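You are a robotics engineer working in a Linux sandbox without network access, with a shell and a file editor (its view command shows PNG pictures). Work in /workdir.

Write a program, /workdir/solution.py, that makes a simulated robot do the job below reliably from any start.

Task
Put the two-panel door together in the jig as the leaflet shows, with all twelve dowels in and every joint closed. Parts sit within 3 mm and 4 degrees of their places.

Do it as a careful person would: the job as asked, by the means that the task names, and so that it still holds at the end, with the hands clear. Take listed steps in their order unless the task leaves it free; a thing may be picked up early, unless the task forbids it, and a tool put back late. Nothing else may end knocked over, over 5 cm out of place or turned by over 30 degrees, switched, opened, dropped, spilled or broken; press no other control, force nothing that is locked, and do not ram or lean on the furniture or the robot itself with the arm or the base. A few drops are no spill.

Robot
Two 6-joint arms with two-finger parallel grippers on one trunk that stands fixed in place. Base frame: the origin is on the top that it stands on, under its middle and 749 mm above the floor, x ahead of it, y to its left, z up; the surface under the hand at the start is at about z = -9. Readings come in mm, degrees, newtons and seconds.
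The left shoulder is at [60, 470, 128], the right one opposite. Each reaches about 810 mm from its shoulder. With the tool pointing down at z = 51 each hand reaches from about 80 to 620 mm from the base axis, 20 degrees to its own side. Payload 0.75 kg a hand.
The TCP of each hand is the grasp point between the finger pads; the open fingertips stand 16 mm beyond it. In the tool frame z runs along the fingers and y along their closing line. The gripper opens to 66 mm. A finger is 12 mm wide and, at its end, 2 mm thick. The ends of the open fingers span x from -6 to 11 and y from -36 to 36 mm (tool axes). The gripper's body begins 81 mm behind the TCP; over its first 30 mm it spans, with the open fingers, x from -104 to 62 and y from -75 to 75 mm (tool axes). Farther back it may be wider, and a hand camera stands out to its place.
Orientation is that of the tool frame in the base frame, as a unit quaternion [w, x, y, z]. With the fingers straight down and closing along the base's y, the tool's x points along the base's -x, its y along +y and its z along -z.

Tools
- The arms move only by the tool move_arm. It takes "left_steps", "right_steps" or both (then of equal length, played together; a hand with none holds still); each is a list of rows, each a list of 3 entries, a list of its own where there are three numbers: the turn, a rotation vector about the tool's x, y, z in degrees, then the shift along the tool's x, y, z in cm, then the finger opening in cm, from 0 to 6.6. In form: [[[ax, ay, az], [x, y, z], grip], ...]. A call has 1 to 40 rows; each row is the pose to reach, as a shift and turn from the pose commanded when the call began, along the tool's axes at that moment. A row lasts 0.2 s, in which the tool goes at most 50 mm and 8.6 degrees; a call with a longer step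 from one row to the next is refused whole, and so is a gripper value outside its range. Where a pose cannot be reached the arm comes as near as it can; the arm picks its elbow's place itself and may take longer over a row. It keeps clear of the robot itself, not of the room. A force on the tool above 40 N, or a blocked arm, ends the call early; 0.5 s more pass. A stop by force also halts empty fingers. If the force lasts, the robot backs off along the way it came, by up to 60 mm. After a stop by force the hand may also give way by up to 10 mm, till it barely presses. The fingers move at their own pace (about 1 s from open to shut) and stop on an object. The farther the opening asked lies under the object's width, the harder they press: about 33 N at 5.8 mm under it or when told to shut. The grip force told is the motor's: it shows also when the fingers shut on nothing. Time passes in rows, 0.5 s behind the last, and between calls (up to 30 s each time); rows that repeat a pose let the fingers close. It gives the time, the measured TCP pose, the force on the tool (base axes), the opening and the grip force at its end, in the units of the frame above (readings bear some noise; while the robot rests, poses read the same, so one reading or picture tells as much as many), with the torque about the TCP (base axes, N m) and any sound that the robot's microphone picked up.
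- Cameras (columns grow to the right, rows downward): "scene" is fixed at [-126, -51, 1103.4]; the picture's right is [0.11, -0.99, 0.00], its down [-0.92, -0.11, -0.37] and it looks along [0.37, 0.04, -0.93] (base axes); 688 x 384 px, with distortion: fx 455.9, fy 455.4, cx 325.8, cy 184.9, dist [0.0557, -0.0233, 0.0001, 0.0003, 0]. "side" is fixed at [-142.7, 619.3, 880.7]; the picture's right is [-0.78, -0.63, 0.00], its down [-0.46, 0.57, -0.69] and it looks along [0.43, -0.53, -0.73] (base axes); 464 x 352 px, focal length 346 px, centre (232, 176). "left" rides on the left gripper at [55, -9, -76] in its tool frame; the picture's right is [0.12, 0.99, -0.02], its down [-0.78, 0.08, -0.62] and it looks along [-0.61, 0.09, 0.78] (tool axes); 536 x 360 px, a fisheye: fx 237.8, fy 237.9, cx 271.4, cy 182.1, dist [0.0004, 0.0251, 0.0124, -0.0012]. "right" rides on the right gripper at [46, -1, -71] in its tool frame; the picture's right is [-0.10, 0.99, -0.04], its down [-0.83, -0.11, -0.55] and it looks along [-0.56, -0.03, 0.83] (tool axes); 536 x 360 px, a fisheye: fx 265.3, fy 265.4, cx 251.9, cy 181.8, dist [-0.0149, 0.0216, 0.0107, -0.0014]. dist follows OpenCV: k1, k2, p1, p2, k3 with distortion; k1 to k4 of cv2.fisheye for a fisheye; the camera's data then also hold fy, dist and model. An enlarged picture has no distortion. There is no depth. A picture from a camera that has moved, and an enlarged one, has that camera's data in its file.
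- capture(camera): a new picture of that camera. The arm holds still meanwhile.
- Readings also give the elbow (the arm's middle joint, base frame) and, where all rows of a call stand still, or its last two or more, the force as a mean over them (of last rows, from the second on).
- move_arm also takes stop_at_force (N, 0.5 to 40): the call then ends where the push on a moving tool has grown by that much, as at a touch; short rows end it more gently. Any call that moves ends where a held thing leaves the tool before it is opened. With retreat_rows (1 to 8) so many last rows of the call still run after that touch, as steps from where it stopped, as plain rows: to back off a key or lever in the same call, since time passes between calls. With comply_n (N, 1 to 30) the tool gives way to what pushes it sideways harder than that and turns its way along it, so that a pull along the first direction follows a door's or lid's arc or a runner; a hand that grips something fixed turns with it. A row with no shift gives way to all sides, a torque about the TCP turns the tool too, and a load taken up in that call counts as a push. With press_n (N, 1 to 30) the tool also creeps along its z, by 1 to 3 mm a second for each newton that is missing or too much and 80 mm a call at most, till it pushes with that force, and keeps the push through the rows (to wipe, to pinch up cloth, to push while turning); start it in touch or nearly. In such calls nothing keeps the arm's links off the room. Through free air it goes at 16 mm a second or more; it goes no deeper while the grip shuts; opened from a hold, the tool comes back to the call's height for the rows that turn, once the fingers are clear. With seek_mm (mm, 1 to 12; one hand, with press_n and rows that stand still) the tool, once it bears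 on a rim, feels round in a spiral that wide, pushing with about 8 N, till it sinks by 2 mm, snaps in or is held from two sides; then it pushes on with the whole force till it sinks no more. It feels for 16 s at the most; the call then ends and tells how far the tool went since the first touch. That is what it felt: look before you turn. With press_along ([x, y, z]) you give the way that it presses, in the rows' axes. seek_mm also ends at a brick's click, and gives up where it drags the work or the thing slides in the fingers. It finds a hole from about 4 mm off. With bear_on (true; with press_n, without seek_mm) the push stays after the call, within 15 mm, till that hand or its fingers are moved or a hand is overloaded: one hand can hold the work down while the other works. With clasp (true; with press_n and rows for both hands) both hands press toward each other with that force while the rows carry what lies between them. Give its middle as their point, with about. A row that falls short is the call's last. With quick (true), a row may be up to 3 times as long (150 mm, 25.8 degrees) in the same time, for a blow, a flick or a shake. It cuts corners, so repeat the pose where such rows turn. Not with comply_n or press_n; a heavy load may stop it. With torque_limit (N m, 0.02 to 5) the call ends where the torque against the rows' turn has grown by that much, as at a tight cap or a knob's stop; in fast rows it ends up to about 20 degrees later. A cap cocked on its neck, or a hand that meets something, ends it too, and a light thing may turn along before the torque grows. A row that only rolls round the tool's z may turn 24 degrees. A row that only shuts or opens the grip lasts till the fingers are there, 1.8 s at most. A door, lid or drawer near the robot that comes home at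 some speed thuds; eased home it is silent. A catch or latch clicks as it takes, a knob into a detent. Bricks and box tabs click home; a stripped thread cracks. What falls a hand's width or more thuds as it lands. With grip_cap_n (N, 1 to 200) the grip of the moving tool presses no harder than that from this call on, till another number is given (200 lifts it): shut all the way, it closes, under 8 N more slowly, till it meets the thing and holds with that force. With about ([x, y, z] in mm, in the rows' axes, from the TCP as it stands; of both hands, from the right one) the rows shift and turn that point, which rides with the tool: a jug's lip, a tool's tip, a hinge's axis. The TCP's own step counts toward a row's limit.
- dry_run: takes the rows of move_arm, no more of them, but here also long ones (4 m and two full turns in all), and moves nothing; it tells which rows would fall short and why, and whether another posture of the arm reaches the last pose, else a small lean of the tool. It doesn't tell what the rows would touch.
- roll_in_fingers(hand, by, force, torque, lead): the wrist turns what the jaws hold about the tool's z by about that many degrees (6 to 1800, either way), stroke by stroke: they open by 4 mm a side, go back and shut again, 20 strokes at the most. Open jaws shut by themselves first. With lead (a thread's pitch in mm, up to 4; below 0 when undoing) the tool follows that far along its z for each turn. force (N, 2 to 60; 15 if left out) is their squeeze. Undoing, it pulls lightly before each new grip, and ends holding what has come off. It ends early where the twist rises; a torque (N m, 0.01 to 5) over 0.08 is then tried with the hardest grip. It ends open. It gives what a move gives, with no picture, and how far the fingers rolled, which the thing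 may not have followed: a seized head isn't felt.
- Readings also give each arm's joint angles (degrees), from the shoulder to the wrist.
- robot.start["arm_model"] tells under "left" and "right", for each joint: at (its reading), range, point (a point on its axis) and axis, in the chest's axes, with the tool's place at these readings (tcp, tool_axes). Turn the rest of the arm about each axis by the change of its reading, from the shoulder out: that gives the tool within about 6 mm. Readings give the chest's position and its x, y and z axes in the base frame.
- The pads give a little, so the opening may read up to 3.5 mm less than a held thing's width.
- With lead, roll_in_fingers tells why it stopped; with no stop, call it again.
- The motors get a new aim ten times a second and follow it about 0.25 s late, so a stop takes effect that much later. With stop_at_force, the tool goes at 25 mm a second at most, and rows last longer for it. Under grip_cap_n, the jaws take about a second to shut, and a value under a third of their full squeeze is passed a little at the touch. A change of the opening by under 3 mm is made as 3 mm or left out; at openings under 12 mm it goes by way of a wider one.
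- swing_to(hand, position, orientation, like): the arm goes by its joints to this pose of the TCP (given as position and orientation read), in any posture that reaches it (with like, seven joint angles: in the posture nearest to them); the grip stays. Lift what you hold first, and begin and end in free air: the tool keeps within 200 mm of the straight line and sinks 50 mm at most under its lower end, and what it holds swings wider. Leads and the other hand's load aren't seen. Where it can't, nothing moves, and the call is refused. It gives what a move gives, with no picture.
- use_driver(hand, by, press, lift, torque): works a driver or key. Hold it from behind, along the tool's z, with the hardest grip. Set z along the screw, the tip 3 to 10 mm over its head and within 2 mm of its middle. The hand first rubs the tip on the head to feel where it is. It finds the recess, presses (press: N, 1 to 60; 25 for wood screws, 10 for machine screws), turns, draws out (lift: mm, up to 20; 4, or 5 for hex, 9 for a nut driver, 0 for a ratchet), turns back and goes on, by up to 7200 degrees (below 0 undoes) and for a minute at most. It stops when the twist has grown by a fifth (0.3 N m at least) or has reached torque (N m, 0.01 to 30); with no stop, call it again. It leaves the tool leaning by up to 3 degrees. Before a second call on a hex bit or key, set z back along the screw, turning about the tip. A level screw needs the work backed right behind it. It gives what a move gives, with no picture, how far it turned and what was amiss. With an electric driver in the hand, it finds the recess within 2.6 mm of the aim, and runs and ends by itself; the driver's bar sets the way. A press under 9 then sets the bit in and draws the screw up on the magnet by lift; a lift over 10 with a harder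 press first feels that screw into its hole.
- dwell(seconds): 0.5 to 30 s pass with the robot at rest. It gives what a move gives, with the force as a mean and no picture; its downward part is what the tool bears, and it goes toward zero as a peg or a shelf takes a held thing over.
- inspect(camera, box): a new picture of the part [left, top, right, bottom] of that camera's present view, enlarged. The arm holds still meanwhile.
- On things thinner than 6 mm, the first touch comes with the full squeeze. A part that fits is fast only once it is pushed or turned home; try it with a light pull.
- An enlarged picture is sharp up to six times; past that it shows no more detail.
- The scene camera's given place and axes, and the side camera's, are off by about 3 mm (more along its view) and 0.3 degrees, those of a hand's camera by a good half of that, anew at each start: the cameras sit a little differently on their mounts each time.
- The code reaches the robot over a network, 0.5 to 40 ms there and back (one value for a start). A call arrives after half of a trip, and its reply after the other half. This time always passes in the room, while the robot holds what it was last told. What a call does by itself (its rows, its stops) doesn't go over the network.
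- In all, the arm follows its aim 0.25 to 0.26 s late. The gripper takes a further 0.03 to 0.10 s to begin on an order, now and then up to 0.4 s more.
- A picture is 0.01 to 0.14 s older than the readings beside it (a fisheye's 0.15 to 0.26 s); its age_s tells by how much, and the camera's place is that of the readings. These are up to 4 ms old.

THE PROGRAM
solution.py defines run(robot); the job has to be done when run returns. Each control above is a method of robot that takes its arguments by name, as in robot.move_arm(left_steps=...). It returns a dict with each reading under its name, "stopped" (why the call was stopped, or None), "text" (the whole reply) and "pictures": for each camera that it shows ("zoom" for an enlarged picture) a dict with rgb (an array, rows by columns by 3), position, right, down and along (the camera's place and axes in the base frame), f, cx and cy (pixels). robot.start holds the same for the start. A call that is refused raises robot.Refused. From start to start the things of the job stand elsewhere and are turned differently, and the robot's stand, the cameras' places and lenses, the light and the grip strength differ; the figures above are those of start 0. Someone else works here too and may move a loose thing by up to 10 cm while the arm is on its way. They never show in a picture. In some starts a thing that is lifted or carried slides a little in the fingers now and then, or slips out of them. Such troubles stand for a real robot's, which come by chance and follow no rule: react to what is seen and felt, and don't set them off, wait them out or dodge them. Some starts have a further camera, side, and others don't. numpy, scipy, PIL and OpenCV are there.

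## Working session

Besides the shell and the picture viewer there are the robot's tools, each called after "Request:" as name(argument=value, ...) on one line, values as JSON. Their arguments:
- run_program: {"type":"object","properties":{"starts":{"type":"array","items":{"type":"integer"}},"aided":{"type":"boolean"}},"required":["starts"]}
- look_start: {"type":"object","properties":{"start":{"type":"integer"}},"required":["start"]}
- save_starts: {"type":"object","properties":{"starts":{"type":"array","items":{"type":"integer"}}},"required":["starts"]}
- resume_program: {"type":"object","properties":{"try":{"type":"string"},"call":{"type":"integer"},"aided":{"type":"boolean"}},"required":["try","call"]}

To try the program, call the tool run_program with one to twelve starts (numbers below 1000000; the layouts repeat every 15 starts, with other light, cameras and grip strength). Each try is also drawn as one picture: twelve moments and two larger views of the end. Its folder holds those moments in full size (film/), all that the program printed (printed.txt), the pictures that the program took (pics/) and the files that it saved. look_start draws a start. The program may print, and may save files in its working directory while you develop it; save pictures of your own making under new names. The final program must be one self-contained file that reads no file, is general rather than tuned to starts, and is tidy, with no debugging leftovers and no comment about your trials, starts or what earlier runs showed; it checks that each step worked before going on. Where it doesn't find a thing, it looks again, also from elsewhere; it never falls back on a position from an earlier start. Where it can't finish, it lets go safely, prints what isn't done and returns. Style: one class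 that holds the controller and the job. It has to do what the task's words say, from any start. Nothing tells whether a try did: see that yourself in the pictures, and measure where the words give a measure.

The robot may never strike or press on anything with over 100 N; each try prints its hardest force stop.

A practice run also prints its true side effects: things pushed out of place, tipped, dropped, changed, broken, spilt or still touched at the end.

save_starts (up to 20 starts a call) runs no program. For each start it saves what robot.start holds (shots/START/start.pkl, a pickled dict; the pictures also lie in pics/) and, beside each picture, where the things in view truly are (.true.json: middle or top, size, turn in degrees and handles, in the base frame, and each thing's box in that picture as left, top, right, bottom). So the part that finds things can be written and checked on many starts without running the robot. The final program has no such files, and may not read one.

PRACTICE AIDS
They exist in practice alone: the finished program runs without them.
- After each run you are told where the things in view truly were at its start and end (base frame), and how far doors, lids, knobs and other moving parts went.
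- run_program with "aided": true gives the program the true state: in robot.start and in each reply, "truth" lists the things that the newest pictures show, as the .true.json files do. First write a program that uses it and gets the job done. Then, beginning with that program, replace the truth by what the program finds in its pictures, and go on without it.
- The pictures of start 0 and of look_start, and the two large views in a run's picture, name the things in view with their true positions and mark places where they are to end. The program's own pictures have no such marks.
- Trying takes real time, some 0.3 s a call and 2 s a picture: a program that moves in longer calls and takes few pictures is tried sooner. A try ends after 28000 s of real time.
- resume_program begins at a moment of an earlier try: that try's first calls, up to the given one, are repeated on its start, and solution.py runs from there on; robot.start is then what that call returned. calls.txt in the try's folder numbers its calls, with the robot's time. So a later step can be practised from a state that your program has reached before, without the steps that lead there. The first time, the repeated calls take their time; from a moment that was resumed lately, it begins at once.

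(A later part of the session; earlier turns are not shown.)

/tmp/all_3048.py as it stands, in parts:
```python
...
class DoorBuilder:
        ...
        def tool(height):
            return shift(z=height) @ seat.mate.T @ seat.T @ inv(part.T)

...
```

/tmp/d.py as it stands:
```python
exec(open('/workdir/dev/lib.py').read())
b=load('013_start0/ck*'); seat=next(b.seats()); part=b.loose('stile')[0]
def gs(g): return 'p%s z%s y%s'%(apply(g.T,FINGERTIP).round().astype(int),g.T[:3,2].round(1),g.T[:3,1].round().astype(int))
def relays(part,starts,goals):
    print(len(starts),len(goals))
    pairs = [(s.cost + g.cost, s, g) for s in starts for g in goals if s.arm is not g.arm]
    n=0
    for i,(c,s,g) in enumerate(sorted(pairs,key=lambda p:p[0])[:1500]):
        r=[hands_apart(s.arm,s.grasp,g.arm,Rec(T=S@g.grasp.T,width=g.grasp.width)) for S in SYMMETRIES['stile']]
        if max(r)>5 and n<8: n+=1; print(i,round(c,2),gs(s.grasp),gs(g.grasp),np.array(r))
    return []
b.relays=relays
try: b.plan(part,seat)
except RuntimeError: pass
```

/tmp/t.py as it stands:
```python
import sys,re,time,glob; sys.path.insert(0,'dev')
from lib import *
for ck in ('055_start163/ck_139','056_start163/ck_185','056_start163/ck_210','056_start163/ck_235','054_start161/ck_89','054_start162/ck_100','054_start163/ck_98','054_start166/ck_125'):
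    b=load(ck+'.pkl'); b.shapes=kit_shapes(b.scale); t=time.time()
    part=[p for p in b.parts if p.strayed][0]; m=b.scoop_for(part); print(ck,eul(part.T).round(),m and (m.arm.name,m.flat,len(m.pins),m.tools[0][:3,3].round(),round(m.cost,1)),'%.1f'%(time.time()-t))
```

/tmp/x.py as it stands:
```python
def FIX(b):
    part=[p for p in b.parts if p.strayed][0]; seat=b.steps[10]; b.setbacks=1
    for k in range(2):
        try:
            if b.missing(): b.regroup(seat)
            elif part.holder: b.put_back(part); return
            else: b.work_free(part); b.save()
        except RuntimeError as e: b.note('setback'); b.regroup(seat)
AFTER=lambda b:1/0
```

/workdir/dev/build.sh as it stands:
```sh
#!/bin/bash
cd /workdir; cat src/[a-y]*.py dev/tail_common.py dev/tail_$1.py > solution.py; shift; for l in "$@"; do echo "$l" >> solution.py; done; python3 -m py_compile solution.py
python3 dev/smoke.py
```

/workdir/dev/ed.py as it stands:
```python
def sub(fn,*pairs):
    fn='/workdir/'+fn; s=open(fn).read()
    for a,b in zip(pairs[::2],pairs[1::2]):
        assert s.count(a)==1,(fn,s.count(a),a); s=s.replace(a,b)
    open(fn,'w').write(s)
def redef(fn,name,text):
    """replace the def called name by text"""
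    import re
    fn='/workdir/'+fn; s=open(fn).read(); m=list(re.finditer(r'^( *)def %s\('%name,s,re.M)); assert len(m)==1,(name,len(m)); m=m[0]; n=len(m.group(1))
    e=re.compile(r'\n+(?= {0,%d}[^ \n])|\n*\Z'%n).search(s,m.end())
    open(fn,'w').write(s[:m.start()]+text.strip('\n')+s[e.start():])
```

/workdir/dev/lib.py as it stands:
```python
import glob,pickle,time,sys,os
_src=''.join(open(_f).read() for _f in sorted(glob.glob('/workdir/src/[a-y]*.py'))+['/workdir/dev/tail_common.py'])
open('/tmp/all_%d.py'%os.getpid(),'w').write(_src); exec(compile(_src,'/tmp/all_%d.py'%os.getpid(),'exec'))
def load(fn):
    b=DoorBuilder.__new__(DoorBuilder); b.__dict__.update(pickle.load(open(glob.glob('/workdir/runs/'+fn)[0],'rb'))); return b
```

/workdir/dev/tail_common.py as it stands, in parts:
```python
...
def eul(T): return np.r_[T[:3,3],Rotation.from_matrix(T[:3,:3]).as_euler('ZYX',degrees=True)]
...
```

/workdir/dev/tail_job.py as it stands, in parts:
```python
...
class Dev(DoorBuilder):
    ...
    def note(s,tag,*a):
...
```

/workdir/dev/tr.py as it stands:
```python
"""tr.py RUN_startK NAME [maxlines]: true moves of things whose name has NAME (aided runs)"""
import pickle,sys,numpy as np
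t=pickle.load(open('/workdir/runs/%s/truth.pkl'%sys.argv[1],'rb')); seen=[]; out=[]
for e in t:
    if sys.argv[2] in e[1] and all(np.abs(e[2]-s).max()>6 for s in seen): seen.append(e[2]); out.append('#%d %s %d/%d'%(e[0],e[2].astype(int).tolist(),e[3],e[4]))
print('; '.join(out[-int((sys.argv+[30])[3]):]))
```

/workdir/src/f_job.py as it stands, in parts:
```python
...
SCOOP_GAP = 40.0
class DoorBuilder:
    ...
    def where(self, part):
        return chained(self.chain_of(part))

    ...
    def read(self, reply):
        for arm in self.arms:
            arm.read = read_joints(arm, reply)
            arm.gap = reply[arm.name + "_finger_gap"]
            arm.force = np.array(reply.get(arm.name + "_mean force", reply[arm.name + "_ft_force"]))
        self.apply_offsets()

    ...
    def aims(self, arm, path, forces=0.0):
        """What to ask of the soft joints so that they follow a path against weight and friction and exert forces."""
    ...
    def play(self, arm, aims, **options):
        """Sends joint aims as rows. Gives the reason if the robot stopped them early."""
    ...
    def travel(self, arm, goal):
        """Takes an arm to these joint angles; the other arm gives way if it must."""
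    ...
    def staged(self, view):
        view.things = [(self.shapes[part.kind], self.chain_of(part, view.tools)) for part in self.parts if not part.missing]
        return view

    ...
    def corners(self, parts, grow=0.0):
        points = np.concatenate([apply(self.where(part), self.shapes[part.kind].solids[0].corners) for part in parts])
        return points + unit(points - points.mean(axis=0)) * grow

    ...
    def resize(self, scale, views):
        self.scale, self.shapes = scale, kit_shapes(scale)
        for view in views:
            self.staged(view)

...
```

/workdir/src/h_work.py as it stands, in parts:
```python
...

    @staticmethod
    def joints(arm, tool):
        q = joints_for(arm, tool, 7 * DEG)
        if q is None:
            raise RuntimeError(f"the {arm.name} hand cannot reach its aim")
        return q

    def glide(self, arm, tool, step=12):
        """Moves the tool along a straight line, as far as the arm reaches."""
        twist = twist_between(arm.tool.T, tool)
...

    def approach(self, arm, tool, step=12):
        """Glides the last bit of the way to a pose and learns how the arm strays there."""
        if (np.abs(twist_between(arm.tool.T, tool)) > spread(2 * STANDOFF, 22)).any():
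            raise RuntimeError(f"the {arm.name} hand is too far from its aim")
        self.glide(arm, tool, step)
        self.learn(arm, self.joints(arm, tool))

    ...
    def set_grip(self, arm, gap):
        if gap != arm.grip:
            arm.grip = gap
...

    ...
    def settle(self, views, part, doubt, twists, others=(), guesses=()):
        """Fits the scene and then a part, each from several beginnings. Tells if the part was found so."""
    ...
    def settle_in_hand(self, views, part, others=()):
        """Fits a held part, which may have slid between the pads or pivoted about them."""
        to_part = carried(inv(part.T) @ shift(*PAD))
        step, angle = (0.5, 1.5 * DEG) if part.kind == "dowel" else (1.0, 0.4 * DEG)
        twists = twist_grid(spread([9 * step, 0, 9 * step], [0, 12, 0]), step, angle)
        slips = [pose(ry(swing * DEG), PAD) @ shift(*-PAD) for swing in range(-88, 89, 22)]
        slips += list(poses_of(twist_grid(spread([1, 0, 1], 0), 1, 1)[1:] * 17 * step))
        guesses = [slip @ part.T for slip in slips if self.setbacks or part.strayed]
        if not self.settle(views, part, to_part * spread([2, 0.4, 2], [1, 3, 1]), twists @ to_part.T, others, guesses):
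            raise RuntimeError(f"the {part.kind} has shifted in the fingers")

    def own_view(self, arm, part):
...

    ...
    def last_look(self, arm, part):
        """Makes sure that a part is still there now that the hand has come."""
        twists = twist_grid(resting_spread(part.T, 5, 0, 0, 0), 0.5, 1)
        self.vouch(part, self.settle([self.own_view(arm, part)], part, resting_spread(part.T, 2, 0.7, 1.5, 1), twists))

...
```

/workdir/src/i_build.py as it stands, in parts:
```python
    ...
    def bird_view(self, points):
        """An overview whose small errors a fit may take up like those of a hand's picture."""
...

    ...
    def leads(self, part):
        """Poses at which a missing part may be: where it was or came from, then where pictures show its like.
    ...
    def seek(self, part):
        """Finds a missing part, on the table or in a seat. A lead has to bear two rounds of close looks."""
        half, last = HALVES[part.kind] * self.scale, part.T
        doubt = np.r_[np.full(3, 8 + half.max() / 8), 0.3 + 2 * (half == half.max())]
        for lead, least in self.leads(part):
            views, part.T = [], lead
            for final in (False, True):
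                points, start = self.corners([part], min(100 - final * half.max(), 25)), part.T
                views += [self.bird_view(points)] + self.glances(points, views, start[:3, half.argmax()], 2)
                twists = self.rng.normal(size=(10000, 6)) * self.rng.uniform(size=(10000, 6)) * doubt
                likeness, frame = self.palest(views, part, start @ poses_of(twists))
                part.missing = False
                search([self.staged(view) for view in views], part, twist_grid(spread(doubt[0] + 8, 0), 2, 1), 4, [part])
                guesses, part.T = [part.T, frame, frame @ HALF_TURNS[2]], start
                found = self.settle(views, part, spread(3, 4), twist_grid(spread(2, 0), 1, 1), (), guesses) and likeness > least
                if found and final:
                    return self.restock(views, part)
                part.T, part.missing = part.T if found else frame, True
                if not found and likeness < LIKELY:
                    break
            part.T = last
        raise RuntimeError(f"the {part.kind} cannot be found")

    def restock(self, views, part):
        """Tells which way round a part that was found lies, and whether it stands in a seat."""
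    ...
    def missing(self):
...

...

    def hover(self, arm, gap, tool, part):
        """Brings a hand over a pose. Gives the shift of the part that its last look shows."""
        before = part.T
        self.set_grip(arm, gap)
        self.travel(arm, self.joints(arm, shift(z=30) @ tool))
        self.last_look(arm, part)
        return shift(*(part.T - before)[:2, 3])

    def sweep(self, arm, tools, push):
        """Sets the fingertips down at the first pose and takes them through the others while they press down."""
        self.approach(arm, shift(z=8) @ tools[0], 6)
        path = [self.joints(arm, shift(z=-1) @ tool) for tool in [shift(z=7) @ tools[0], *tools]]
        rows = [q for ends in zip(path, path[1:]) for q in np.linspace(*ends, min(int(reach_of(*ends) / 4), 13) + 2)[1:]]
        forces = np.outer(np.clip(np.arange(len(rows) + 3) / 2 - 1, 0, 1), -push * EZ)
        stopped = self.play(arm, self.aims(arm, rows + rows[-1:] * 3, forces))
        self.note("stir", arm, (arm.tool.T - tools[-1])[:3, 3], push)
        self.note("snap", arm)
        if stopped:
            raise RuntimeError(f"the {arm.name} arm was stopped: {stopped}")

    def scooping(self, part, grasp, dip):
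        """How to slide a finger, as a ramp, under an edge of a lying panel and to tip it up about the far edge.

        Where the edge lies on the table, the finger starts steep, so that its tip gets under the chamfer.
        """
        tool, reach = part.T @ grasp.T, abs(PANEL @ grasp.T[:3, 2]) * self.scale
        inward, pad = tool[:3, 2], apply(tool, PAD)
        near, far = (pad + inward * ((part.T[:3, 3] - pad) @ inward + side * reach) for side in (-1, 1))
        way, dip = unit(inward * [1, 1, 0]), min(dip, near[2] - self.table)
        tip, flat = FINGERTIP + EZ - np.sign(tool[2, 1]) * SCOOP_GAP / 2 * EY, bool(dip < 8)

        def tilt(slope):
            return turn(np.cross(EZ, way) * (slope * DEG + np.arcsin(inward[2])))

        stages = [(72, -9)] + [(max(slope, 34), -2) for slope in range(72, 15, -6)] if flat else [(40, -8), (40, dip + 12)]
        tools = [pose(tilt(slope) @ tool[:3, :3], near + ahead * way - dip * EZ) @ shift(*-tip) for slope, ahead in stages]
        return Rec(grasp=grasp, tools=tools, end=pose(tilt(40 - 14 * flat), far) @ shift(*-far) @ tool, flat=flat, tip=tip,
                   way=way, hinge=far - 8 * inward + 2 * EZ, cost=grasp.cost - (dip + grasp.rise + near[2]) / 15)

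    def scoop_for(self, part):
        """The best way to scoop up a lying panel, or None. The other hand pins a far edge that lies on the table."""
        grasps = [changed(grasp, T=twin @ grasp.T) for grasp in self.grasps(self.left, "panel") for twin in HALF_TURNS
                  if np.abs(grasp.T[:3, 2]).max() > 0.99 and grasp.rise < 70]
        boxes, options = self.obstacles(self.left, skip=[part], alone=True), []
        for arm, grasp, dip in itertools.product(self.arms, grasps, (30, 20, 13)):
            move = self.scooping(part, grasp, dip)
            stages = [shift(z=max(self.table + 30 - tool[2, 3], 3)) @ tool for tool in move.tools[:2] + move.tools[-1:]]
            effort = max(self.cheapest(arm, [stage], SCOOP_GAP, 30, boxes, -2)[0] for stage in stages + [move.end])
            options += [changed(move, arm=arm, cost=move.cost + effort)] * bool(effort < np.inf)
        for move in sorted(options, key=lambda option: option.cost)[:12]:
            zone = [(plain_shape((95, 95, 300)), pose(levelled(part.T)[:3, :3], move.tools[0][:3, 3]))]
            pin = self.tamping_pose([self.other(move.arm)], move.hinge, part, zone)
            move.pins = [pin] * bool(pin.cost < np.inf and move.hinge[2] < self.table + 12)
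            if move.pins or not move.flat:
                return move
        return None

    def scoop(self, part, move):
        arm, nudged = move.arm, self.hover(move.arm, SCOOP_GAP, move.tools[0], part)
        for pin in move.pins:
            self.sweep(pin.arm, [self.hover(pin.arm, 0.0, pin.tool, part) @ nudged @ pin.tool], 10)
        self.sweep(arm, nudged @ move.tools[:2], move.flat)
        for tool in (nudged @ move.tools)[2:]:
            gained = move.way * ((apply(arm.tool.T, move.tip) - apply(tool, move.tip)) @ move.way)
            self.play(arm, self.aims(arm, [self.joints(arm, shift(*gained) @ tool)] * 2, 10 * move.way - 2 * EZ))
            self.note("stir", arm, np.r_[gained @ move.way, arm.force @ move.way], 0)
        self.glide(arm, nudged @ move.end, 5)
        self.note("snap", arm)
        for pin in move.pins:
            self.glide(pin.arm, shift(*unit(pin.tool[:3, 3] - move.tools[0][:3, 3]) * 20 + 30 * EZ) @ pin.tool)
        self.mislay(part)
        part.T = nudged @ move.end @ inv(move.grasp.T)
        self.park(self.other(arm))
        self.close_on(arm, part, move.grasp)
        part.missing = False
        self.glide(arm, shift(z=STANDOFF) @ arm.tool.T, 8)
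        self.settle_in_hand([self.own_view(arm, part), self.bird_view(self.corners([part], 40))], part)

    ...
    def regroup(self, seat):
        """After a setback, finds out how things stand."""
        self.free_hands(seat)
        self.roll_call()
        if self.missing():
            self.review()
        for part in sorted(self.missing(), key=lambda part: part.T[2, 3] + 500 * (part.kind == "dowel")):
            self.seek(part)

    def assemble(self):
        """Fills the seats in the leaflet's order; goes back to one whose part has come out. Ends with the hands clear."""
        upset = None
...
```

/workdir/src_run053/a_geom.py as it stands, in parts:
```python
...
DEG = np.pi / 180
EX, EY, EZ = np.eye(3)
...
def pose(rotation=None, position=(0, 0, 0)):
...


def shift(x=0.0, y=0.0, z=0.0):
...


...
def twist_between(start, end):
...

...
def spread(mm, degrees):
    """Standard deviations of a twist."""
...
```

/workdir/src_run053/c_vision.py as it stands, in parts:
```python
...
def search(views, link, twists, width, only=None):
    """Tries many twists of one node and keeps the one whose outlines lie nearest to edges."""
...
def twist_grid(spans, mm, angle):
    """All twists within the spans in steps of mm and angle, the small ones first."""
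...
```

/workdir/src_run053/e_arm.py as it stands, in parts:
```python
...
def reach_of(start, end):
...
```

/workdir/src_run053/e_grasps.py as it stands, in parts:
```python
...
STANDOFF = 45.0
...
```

```bash
cd /workdir; grep -av "pale\|^  \|^$" runs/061_start163/log.txt | cut -c1-330; python3 dev/tr.py 061_start163 panel 14
```

```text
#235 scoop left 0.4 [148 197 20.] True 1 
#238 last_look 0.98 [0.92 0.92 0.92] d [-1 -0.9 -0.1 0.2 -0.1 0.1] 
#241 last_look 0.93 [0.93] d [0.5 0.3 0.7 -0.3 0.1 -0.1] 10/8[-1.1 0.7 -0.] 1/20[2 6.3 -0.2] 0/-0[-6.8 4.9] 0/5[5.3 -0.4] 0/4[15.4 0.3] 0/3[24.8 0.2] 0/3[35.3 0.5] 0/2[48.3 1.4] 0/4[60.6 -3.6] 0/2[68.4 -4.] 0/2[79.9 -3.1] 
SETBACK #266 the panel is not in the fingers ['scoop', 'close_on']
ck266 
#275 roll s88 s49 r83 t87 r86 p93 A[0 0 1.] 
#284 roll s91 s49 r83 t89 r88 p89 
#292 seek 0.94 [0.92 0.92 0.92] d [0.4 0.1 3.3 0 179.8 0.1] 
#297 seek 0.80 [0.86 0.86 0.86] d [-0.1 0 0 0.7 0 -0.] grooves [0.2 -0.17] 
FOUND stile [386 -54 6 -90 0 90.] None 
#305 seek 0.99 [0.95] d [0.4 1.6 -1.3 0.2 0.4 -0.6] A[1 0 -10.] 
#312 seek 0.96 [0.94] d [0 -0.1 -0.2 -0.1 0 -0.] 
FOUND panel [108 114 1 171 0 90.] None ck312 
#312 scoop left 0.5 [148 197 20.] True 1 
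#315 last_look 0.98 [0.93] d [-0.6 -0.6 0.2 -0.1 -0.2 0.2] 
#318 last_look 0.92 [0.93 0.93 0.93] d [0.1 -0.2 0.9 -0.1 0.1 -0.2] 10/12[0.3 0.4 -0.3] 1/21[1.8 5.4 0.9] 0/-1[-5.8 3.9] 0/7[4.9 -1.3] 0/5[14.5 -0.3] 0/3[24.5 -0.2] 0/2[34.4 0.] 0/2[45.1 1.1] 0/1[55.5 -2.7] 0/2[64.9 -3.] 0/2[74.6 -3.1] 
SETBACK #345 the panel is not in the fingers ['scoop', 'close_on']
ck345 
#354 roll s88 s93 r84 t85 r87 p93 
#361 roll s90 s91 r82 t88 r87 p93 
#369 seek 0.96 [0.94] d [0.7 1.4 -1.3 0 -0.4 -0.6] 
#375 seek 0.93 [0.91 0.92 0.92] d [0 0.3 -0.2 0.1 0 0.3] 
FOUND panel [109 114 1 171 0 90.] None ck375 Traceback (most recent call last):
ZeroDivisionError: division by zero
ck375 
#236 [345, -354, 98] -94/2; #236 [115, 114, 2] -8/90
```

```bash
cd /workdir; python3 - <<'EOF'
import sys; sys.path.insert(0,'dev')
from ed import *
redef('src/i_build.py','hover','''    def hover(self, arm, gap, tool, part):
        """Brings a hand just over a pose. Gives the shift of the part that its last look shows."""
        before = part.T
        self.set_grip(arm, gap)
        self.travel(arm, self.joints(arm, shift(z=30) @ tool))
        self.last_look(arm, part)
        self.approach(arm, shift(*(part.T - before)[:2, 3], 8) @ tool, 6)
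        return shift(*(part.T - before)[:2, 3])''')
redef('src/i_build.py','sweep','''    def sweep(self, arm, tools, push):
        """Sets the fingertips down at the first pose and takes them through the others while they press down."""
        self.check_near(arm, tools[0])
        path = [arm.q] + [self.joints(arm, shift(z=-1) @ tool) for tool in tools]
        rows = [q for ends in zip(path, path[1:]) for q in np.linspace(*ends, min(int(reach_of(*ends) / 5), 9) + 2)[1:]]
        forces = np.outer(np.clip(np.arange(len(rows) + 3) / 2 - 1, 0, 1), -push * EZ)
        stopped = self.play(arm, self.aims(arm, rows + rows[-1:] * 3, forces))
        self.note("stir", arm, (arm.tool.T - tools[-1])[:3, 3], push)
        if stopped:
            raise RuntimeError(f"the {arm.name} arm was stopped: {stopped}")''')
s=open('src/i_build.py').read()
a=s.index('        arm, nudged = move.arm'); z=s.index('        self.glide(arm, nudged @ move.end, 5)')
s=s[:a]+'''        """Takes a lying panel. One that lies flat is pushed onto the finger while that rolls from steep to shallow."""
        arm, nudged = move.arm, self.hover(move.arm, SCOOP_GAP, move.tools[0], part)
        for pin in move.pins:
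            pin.tool = self.hover(pin.arm, 0.0, nudged @ pin.tool, part) @ nudged @ pin.tool
            self.sweep(arm, nudged @ move.tools[:1], 2 * move.flat)
            self.sweep(pin.arm, [pin.tool, pin.tool, shift(*-14 * move.flat * move.way) @ pin.tool], 10)
        self.sweep(arm, nudged @ move.tools, 2 * move.flat)
        self.note("snap", arm)
'''+s[z:]
open('src/i_build.py','w').write(s)
sub('src/i_build.py','[(72, -9)] + [(max(slope, 34), -2) for slope in range(72, 15, -6)] if flat','[(72, -4), (53, -4), (33, -3)] if flat',' flat=flat, tip=tip,\n                   way=way, hinge',' flat=flat, way=way,\n                   hinge','move.tools[:2] + move.tools[-1:]]','move.tools]')
sub('src/h_work.py','''    def approach(self, arm, tool, step=12):
        """Glides the last bit of the way to a pose and learns how the arm strays there."""
        if (np.abs(twist_between(arm.tool.T, tool)) > spread(2 * STANDOFF, 22)).any():
            raise RuntimeError(f"the {arm.name} hand is too far from its aim")
''','''    @staticmethod
    def check_near(arm, tool):
        if (np.abs(twist_between(arm.tool.T, tool)) > spread(2 * STANDOFF, 22)).any():
            raise RuntimeError(f"the {arm.name} hand is too far from its aim")

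    def approach(self, arm, tool, step=12):
        """Glides the last bit of the way to a pose and learns how the arm strays there."""
        self.check_near(arm, tool)
''')
EOF
python3 /tmp/t.py | cut -c1-120; dev/build.sh job "RESUME=('056_start163',235)" UNTIL=0 "$(cat /tmp/x.py)"
```

```text
055_start163/ck_139 [114. 134.   1.  -8.  -0.  90.] ('left', True, 1, array([152., 213.,  20.]), np.float64(1.9)) 0.5
056_start163/ck_185 [ 70. 185.   1.  -8.   0.  90.] None 0.4
056_start163/ck_210 [105. 149.   1. 172.  -0.  90.] None 0.4
056_start163/ck_235 [108. 114.   1. 171.   0.  90.] ('left', True, 1, array([147., 192.,  20.]), np.float64(1.3)) 0.5
054_start161/ck_89 [ 305. -176.   28.  162.   -0.   90.] ('left', False, 0, array([316., -73.,  34.]), np.float64(-6.5))
054_start162/ck_100 [ 543. -285.    6.  175.   -7.   93.] None 0.2
054_start163/ck_98 [ 286. -148.   30.  173.   -0.   90.] ('left', False, 0, array([301., -48.,  37.]), np.float64(-6.9))
054_start166/ck_125 [ 430. -282.   24. -177.  -21.   90.] ('right', False, 0, array([ 358., -283.,   55.]), np.float64(-
smoke ok inspect
```

Request:
resume_program(try="056_start163", call=235, aided=true)

```text
start 163: the program ran to its end; ended at 903 s after 98 calls; force stops 1, the hardest at 40 N; side effects: none; picture: runs/062_start163/film.png
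truly, at the start (base frame, mm): door stile middle [396.0, -54.0, 8.0], turned -89.0 degrees; door stile middle [225.0, 3.0, 8.0], turned -91.0 degrees; single-grooved rail middle [338.0, 351.0, 13.0], turned -98.0 degrees; twin-grooved rail middle [317.0, 272.0, 13.0], turned -97.0 degrees; single-grooved rail middle [348.0, 423.0, 13.0], turned -107.0 degrees; door panel middle [345.0, -354.0, 98.0], turned -94.0 degrees; door panel middle [408.0, -359.0, 98.0], turned -94.0 degrees; fluted dowel middle [216.0, -271.0, 21.0], turned -94.0 degrees; fluted dowel middle [213.0, -300.0, 21.0], turned -94.0 degrees; fluted dowel middle [211.0, -330.0, 21.0], turned -94.0 degrees; fluted dowel middle [209.0, -359.0, 21.0], turned -94.0 degrees; fluted dowel middle [207.0, -389.0, 21.0], turned -94.0 degrees; fluted dowel middle [205.0, -418.0, 21.0], turned -94.0 degrees; fluted dowel middle [249.0, -273.0, 21.0], turned -94.0 degrees; fluted dowel middle [247.0, -303.0, 21.0], turned -94.0 degrees; fluted dowel middle [245.0, -332.0, 21.0], turned -94.0 degrees
truly, at the end (base frame, mm): door stile middle [392.0, -54.0, 8.0], turned -90.0 degrees; door stile middle [225.0, 3.0, 8.0], turned -91.0 degrees; single-grooved rail middle [338.0, 351.0, 13.0], turned -98.0 degrees; twin-grooved rail middle [317.0, 272.0, 13.0], turned -97.0 degrees; single-grooved rail middle [348.0, 423.0, 13.0], turned -107.0 degrees; door panel middle [345.0, -354.0, 98.0], turned -94.0 degrees; door panel middle [126.0, 101.0, 9.0], turned -17.0 degrees; fluted dowel middle [216.0, -271.0, 21.0], turned -94.0 degrees; fluted dowel middle [213.0, -300.0, 21.0], turned -94.0 degrees; fluted dowel middle [211.0, -330.0, 21.0], turned -94.0 degrees; fluted dowel middle [249.0, -273.0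, 21.0], turned -94.0 degrees; fluted dowel middle [247.0, -303.0, 21.0], turned -94.0 degrees; fluted dowel middle [245.0, -332.0, 21.0], turned -94.0 degrees; fluted dowel middle [243.0, -362.0, 21.0], turned -94.0 degrees
   #320 stopped in row 15 (left hand): the force on the tool passed its limit at 40 N (the readings are from after the stop); the commanded pose is now the measured one
2655, in <lambda>
    AFTER=lambda b:1/0
                   ~^~
ZeroDivisionError: division by zero

done 0 real 202 cpu 36
```

```bash
cd /workdir; grep -av "pale\|^  \|^$\|seek" runs/062_start163/log.txt | cut -c1-230; python3 dev/tr.py 062_start163 panel 14
```

```text
#235 scoop left 1.4 [147 192 20.] True 1 
#238 last_look 0.98 [0.95] d [-0.9 -0.8 -0.1 0.2 -0.1 0.1] 
#244 last_look 0.97 [0.98] d [0.3 0.3 0.4 -0.3 0 0.6] 2/10[0.9 -0.1 0.1] 10/12[0.1 -3.8 0.2] 2/12[3.7 0.4 1.4] 
SETBACK #259 the panel is not in the fingers ['scoop', 'close_on']
ck259 
#268 roll s89 s47 r83 t89 r86 p93 
#276 roll s88 s49 r80 t87 r89 p93 
FOUND stile [386 -54 7 -90 0 90.] None A[1 5 -2.] 
FOUND panel [108 116 1 172 0 90.] None ck305 
#305 scoop left 1.6 [147 194 20.] True 1 
#308 last_look 0.98 [0.94] d [-0.9 -0.5 0.3 0.4 0 0.3] 
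#313 last_look 0.96 [0.98] d [0.2 0.1 0.3 -0.3 0 0.4] 2/14[-0.3 -1 0.7] 10/16[-1.2 -4.8 0.6] 2/11[-0.2 0.2 1.7] 
SETBACK #320 the left arm was stopped: stopped in row 15 (left hand): the force on the tool passed its limit at 40 N (the readings are from after the stop); the commanded pose is now the measured one ['scoop', 'glide', 'follow', '
ck320 
#330 roll s82 s93 r86 t83 r85 p54 p93 ck330 Traceback (most recent call last):
ZeroDivisionError: division by zero
ck330 
#236 [345, -354, 98] -94/2; #236 [115, 114, 2] -8/90; #320 [126, 101, 11] -16/95
```

```bash
cd /workdir; python3 - <<'EOF'
import sys; sys.path.insert(0,'dev')
from ed import *
sub('src/i_build.py','''        stages = [(72, -4), (53, -4), (33, -3)] if flat else [(40, -8), (40, dip + 12)]
''','''        rolling = [(72, -8)] + [(slope, 5) for slope in range(72, 35, -4)] + [(36, 14)]
        stages = rolling if flat else [(40, -8), (40, dip + 12)]
''','min(dip, near[2] - self.table)','min(dip, near[2] - self.table - 0.8)',
'''        """Takes a lying panel. One that lies flat is pushed onto the finger while that rolls from steep to shallow."""
''','','''            pin.tool = self.hover(pin.arm, 0.0, nudged @ pin.tool, part) @ nudged @ pin.tool
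            self.sweep(arm, nudged @ move.tools[:1], 2 * move.flat)
            self.sweep(pin.arm, [pin.tool, pin.tool, shift(*-14 * move.flat * move.way) @ pin.tool], 10)
        self.sweep(arm, nudged @ move.tools, 2 * move.flat)
''','''            self.sweep(pin.arm, [self.hover(pin.arm, 0.0, nudged @ pin.tool, part) @ nudged @ pin.tool], 10)
        self.sweep(arm, nudged @ move.tools, 0)
        if np.linalg.norm((arm.tool.T - nudged @ move.tools[-1])[:3, 3]) > 9:
            raise RuntimeError("the finger does not get under the panel")
''',' flat=flat, way=way,\n                   hinge',' flat=flat,\n                   hinge','min(int(reach_of(*ends) / 5), 9) + 2','int(reach_of(*ends) / 7) + 2')
EOF
grep -A3 "^def reach_of" src/e_arm.py; dev/build.sh job "RESUME=('056_start163',235)" UNTIL=0 "$(cat /tmp/x.py)"
```

```text
def reach_of(start, end):
    return float(np.linalg.norm((end - start) * LEVERS))


smoke ok inspect
```

Request:
resume_program(try="056_start163", call=235, aided=true)

```text
start 163: the program ran to its end; ended at 754 s after 41 calls; force stops 0; side effects: pd panel1 is still touched; picture: runs/063_start163/film.png
truly, at the start (base frame, mm): door stile middle [396.0, -54.0, 8.0], turned -89.0 degrees; door stile middle [225.0, 3.0, 8.0], turned -91.0 degrees; single-grooved rail middle [338.0, 351.0, 13.0], turned -98.0 degrees; twin-grooved rail middle [317.0, 272.0, 13.0], turned -97.0 degrees; single-grooved rail middle [348.0, 423.0, 13.0], turned -107.0 degrees; door panel middle [345.0, -354.0, 98.0], turned -94.0 degrees; door panel middle [408.0, -359.0, 98.0], turned -94.0 degrees; fluted dowel middle [216.0, -271.0, 21.0], turned -94.0 degrees; fluted dowel middle [213.0, -300.0, 21.0], turned -94.0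 degrees; fluted dowel middle [211.0, -330.0, 21.0], turned -94.0 degrees; fluted dowel middle [209.0, -359.0, 21.0], turned -94.0 degrees; fluted dowel middle [207.0, -389.0, 21.0], turned -94.0 degrees; fluted dowel middle [205.0, -418.0, 21.0], turned -94.0 degrees; fluted dowel middle [249.0, -273.0, 21.0], turned -94.0 degrees; fluted dowel middle [247.0, -303.0, 21.0], turned -94.0 degrees; fluted dowel middle [245.0, -332.0, 21.0], turned -94.0 degrees
truly, at the end (base frame, mm): door stile middle [392.0, -54.0, 8.0], turned -90.0 degrees; door stile middle [225.0, 3.0, 8.0], turned -91.0 degrees; single-grooved rail middle [338.0, 351.0, 13.0], turned -98.0 degrees; twin-grooved rail middle [317.0, 272.0, 13.0], turned -97.0 degrees; single-grooved rail middle [348.0, 423.0, 13.0], turned -107.0 degrees; door panel middle [345.0, -354.0, 98.0], turned -94.0 degrees; door panel middle [294.0, -10.0, 303.0], turned 3.0 degrees; fluted dowel middle [216.0, -271.0, 21.0], turned -94.0 degrees; fluted dowel middle [213.0, -300.0, 21.0], turned -94.0 degrees; fluted dowel middle [211.0, -330.0, 21.0], turned -94.0 degrees; fluted dowel middle [209.0, -359.0, 21.0], turned -94.0 degrees; fluted dowel middle [249.0, -273.0, 21.0], turned -94.0 degrees; fluted dowel middle [247.0, -303.0, 21.0], turned -94.0 degrees; fluted dowel middle [245.0, -332.0, 21.0], turned -94.0 degrees; fluted dowel middle [243.0, -362.0, 21.0], turned -94.0 degrees; door leaflet middle [635.0, 276.0, 128.0], turned -85.0 degrees
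2655, in <lambda>
    AFTER=lambda b:1/0
                   ~^~
ZeroDivisionError: division by zero

done 0 real 103 cpu 17
```

```bash
cd /workdir; grep -av "pale\|^  \|^$\|seek" runs/063_start163/log.txt | cut -c1-230; python3 dev/tr.py 063_start163 panel 14
```

```text
#235 scoop left -0.9 [148 196 21.] True 1 
#238 last_look 0.98 [0.92 0.92 0.92] d [-0.9 -0.8 -0.1 0.2 0 0.1] 
#242 last_look 0.92 [0.92 0.92 0.92] d [0.5 0.2 0.8 -0.2 0.1 -0.2] 10/13[0.4 0.6 0.1] 0/5[1.2 -0.3 0.8] 
#260 scoop 0.96 [0.88 0.89 0.89] d [-3.1 -2.7 -2 -2.2 0.2 -0.4] ck260 
#267 hand_over 0.82 [0.86 0.85 0.84] d [28.7 1.1 23.2 1.7 -42.2 -1.4] 
SETBACK #267 the right hand is too far from its aim ['hand_over', 'approach', 'check_near']
ck267 feet [88.9 114.2] 
#273 roll s93 s52 r90 t93 r85 p78 ck273 Traceback (most recent call last):
ZeroDivisionError: division by zero
ck273 
#236 [345, -354, 98] -94/2; #236 [115, 114, 2] -8/90; #250 [115, 108, 33] -9/111; #257 [115, 103, 42] -9/116; #258 [117, 105, 84] -9/119; #262 [294, -10, 303] 3/90
```

```bash
cd /workdir; cat > /tmp/t2.py <<'EOF'
import sys; sys.path.insert(0,'dev')
from lib import *
for n in (260,267):
    b=load('063_start163/ck_%d.pkl'%n); part=[p for p in b.parts if p.holder][0]; print(eul(b.where(part)).round(),eul(part.T).round())
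EOF
python3 /tmp/t2.py; python3 - <<'EOF'
import cv2,numpy as np
t=[cv2.imread('/workdir/runs/063_start163/%s.jpg'%f) for f in ('0260_scoop','0267_hand_over')]
cv2.imwrite('/tmp/m.jpg',cv2.resize(np.hstack(t),None,fx=.7,fy=.7))
EOF
```

```text
[110. 106.  82. 171.   1.  61.] [ 24.   3.  69.   0.  -1. 178.]
[259.  12. 311. 139. -10. 100.] [ 53.   1.  47.   1.  42. 180.]
```

View /tmp/m.jpg

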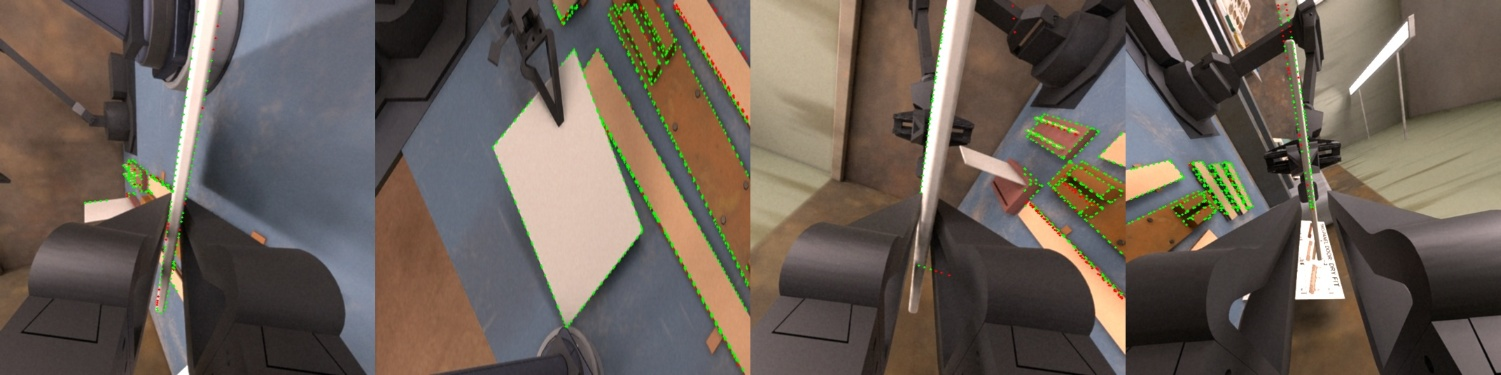

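```bash
cd /workdir; python3 - <<'EOF'
import sys; sys.path.insert(0,'dev')
from ed import *
sub('src/h_work.py','''        if not self.settle(views, part, to_part * spread([2, 0.4, 2]''','''        if guesses and part.kind != "dowel":
            views = views + [self.bird_view(self.corners([part], 50))]
        if not self.settle(views, part, to_part * spread([2, 0.4, 2]''')
sub('src/i_build.py','[self.own_view(arm, part), self.bird_view(self.corners([part], 40))]','[self.own_view(arm, part)]')
EOF
sed -i 's/range(2)/range(3)/' /tmp/x.py; dev/build.sh job "RESUME=('056_start163',235)" UNTIL=0 "$(cat /tmp/x.py)"
```

```text
smoke ok inspect
```

Request:
resume_program(try="056_start163", call=235, aided=true)

```text
start 163: the program ran to its end; ended at 792 s after 59 calls; force stops 0; side effects: the hand isn't clear of pd panel1; picture: runs/064_start163/film.png
truly, at the start (base frame, mm): door stile middle [396.0, -54.0, 8.0], turned -89.0 degrees; door stile middle [225.0, 3.0, 8.0], turned -91.0 degrees; single-grooved rail middle [338.0, 351.0, 13.0], turned -98.0 degrees; twin-grooved rail middle [317.0, 272.0, 13.0], turned -97.0 degrees; single-grooved rail middle [348.0, 423.0, 13.0], turned -107.0 degrees; door panel middle [345.0, -354.0, 98.0], turned -94.0 degrees; door panel middle [408.0, -359.0, 98.0], turned -94.0 degrees; fluted dowel middle [216.0, -271.0, 21.0], turned -94.0 degrees; fluted dowel middle [213.0, -300.0, 21.0], turned -94.0 degrees; fluted dowel middle [211.0, -330.0, 21.0], turned -94.0 degrees; fluted dowel middle [209.0, -359.0, 21.0], turned -94.0 degrees; fluted dowel middle [207.0, -389.0, 21.0], turned -94.0 degrees; fluted dowel middle [205.0, -418.0, 21.0], turned -94.0 degrees; fluted dowel middle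 [249.0, -273.0, 21.0], turned -94.0 degrees; fluted dowel middle [247.0, -303.0, 21.0], turned -94.0 degrees; fluted dowel middle [245.0, -332.0, 21.0], turned -94.0 degrees
truly, at the end (base frame, mm): door stile middle [392.0, -54.0, 8.0], turned -90.0 degrees; door stile middle [225.0, 3.0, 8.0], turned -91.0 degrees; single-grooved rail middle [338.0, 351.0, 13.0], turned -98.0 degrees; twin-grooved rail middle [317.0, 272.0, 13.0], turned -97.0 degrees; single-grooved rail middle [348.0, 423.0, 13.0], turned -107.0 degrees; door panel middle [345.0, -354.0, 98.0], turned -94.0 degrees; door panel middle [406.0, -357.0, 98.0], turned 86.0 degrees; fluted dowel middle [216.0, -271.0, 21.0], turned -94.0 degrees; fluted dowel middle [213.0, -300.0, 21.0], turned -94.0 degrees; fluted dowel middle [211.0, -330.0, 21.0], turned -94.0 degrees; fluted dowel middle [209.0, -359.0, 21.0], turned -94.0 degrees; fluted dowel middle [207.0, -389.0, 21.0], turned -94.0 degrees; fluted dowel middle [205.0, -418.0, 21.0], turned -94.0 degrees; fluted dowel middle [249.0, -273.0, 21.0], turned -94.0 degrees; fluted dowel middle [247.0, -303.0, 21.0], turned -94.0 degrees; fluted dowel middle [245.0, -332.0, 21.0], turned -94.0 degrees
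2657, in <lambda>
    AFTER=lambda b:1/0
                   ~^~
ZeroDivisionError: division by zero

done 0 real 135 cpu 18
```

```bash
cd /workdir; grep -av "pale\|^  \|^$\|seek" runs/064_start163/log.txt | cut -c1-230; python3 dev/tr.py 064_start163 panel 14
```

```text
#235 scoop left -0.9 [148 196 21.] True 1 
#238 last_look 0.98 [0.93] d [-1 -1 -0.2 0.2 0 0.1] 
#242 last_look 0.92 [0.93 0.93 0.93] d [0.5 0.3 0.7 -0.2 0 0.1] 10/12[-1 1 -0.2] 0/4[1.6 0.6 0.7] 
#261 scoop 0.97 [0.91 0.92 0.91] d [-3.9 -1 -2.5 -1.6 0.8 -0.6] ck261 
#268 hand_over 0.94 [0.9 0.9 0.9] d [-0.8 0.4 -0.4 0.7 -0.1 0.6] A[0 -3 -3.] 2/1[0 2.6 26.3] 2/1[0.2 1.7 22.7] 2/0[0.3 0.7 17.7] 2/0[0.4 0.4 13.3] 2/2[0.6 0.5 8.8] 2/1[0.9 -0.4 4.5] 2/3[1.1 0.3 1.] 2/2[1.3 0.8 0.9] Traceback (most
ZeroDivisionError: division by zero
ck291 
#236 [345, -354, 98] -94/2; #236 [115, 114, 2] -8/90; #250 [115, 108, 33] -9/111; #258 [116, 102, 44] -10/117; #259 [118, 103, 86] -8/119; #263 [292, -9, 300] 2/90; #277 [410, -286, 174] 83/20; #278 [406, -358, 140] 86/2; #280 [410, -356, 127] 86/2; #282 [409, -358, 120] 86/2; #284 [409, -359, 110] 86/2; #286 [409, -359, 101] 86/2
```

```bash
cd /workdir
python3 - <<'EOF'
import sys; sys.path.insert(0,'dev')
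from ed import *
sub('src/i_build.py','''                search([self.staged(view) for view in views], part, twist_grid(spread(doubt[0] + 8, 0), 2, 1), 4, [part])
''','''                search([self.staged(view) for view in views], part, nearby, 4, [part])
''','''        for lead, least in self.leads(part):
''','''        nearby = twist_grid(spread(doubt[0] + 8, [4 * (part.kind == "panel"), 0, 0]), 2, 4 * DEG)
        for lead, least in self.leads(part):
''','''                    return self.restock(views, part)
''','''                    self.restock(views, part)
                    return
''','''        raise RuntimeError(f"the {part.kind} cannot be found")
''','','"""Finds a missing part, on the table','"""Looks for a missing part, on the table','''            self.seek(part)
''','''            self.seek(part)
        if self.missing():
            raise RuntimeError(f"the {self.missing()[0].kind} cannot be found")
''')
EOF
grep -A8 "^def twist_grid" src/*.py | cut -d- -f2- | cut -c1-150; cat dev/r.sh
cat > /tmp/x.py <<'EOF'
def DROPS(rng):
    d={int(rng.choice([7,8,9])):1,int(rng.choice([10,11])):1,18:1}
    if rng.uniform()<0.4: d[int(rng.choice([2,5,13,16]))]=1
    return d
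EOF
dev/build.sh job "$(cat /tmp/x.py)"; df -h /workdir | tail -1
```

```text
src/c_vision.py:def twist_grid(spans, mm, angle):
    """All twists within the spans in steps of mm and angle, the small ones first."""
    steps = np.r_[np.ones(3) * mm, np.ones(3) * angle]
    grid = np.array(list(itertools.product(*[np.arange(-count, count + 1) for count in np.round(spans / steps)])))
    return grid[np.argsort((grid ** 2).sum(axis=1))] * steps


#!/bin/bash
# r.sh RUN_startK : recovery lines of the log
grep -E 'DROP|pale|seek|FOUND|SETBACK|^==|^ck|#[0-9]+ (take|hand_over)' /workdir/runs/$1/log.txt | grep -v 'slipped out' | sed -E 's/ \[[-0-9. ]+\] d \[[-0-9. ]+\]//; s/ck[0-9]+ ?//g; s/A\[[^]]*\]!? ?//g; s/-?[0-9]+\/-?[0-9]+\[[^]]*\] ?//g; s/\[.(advance|regroup).*//; s/ t=[0-9]+//; s/None //; s/feet.*//' | tr '\n' ' ' | sed 's/== /\n== /g; s/  */ /g'; echo
smoke ok inspect
/dev/vda        252G   22G   60G  27% /
```

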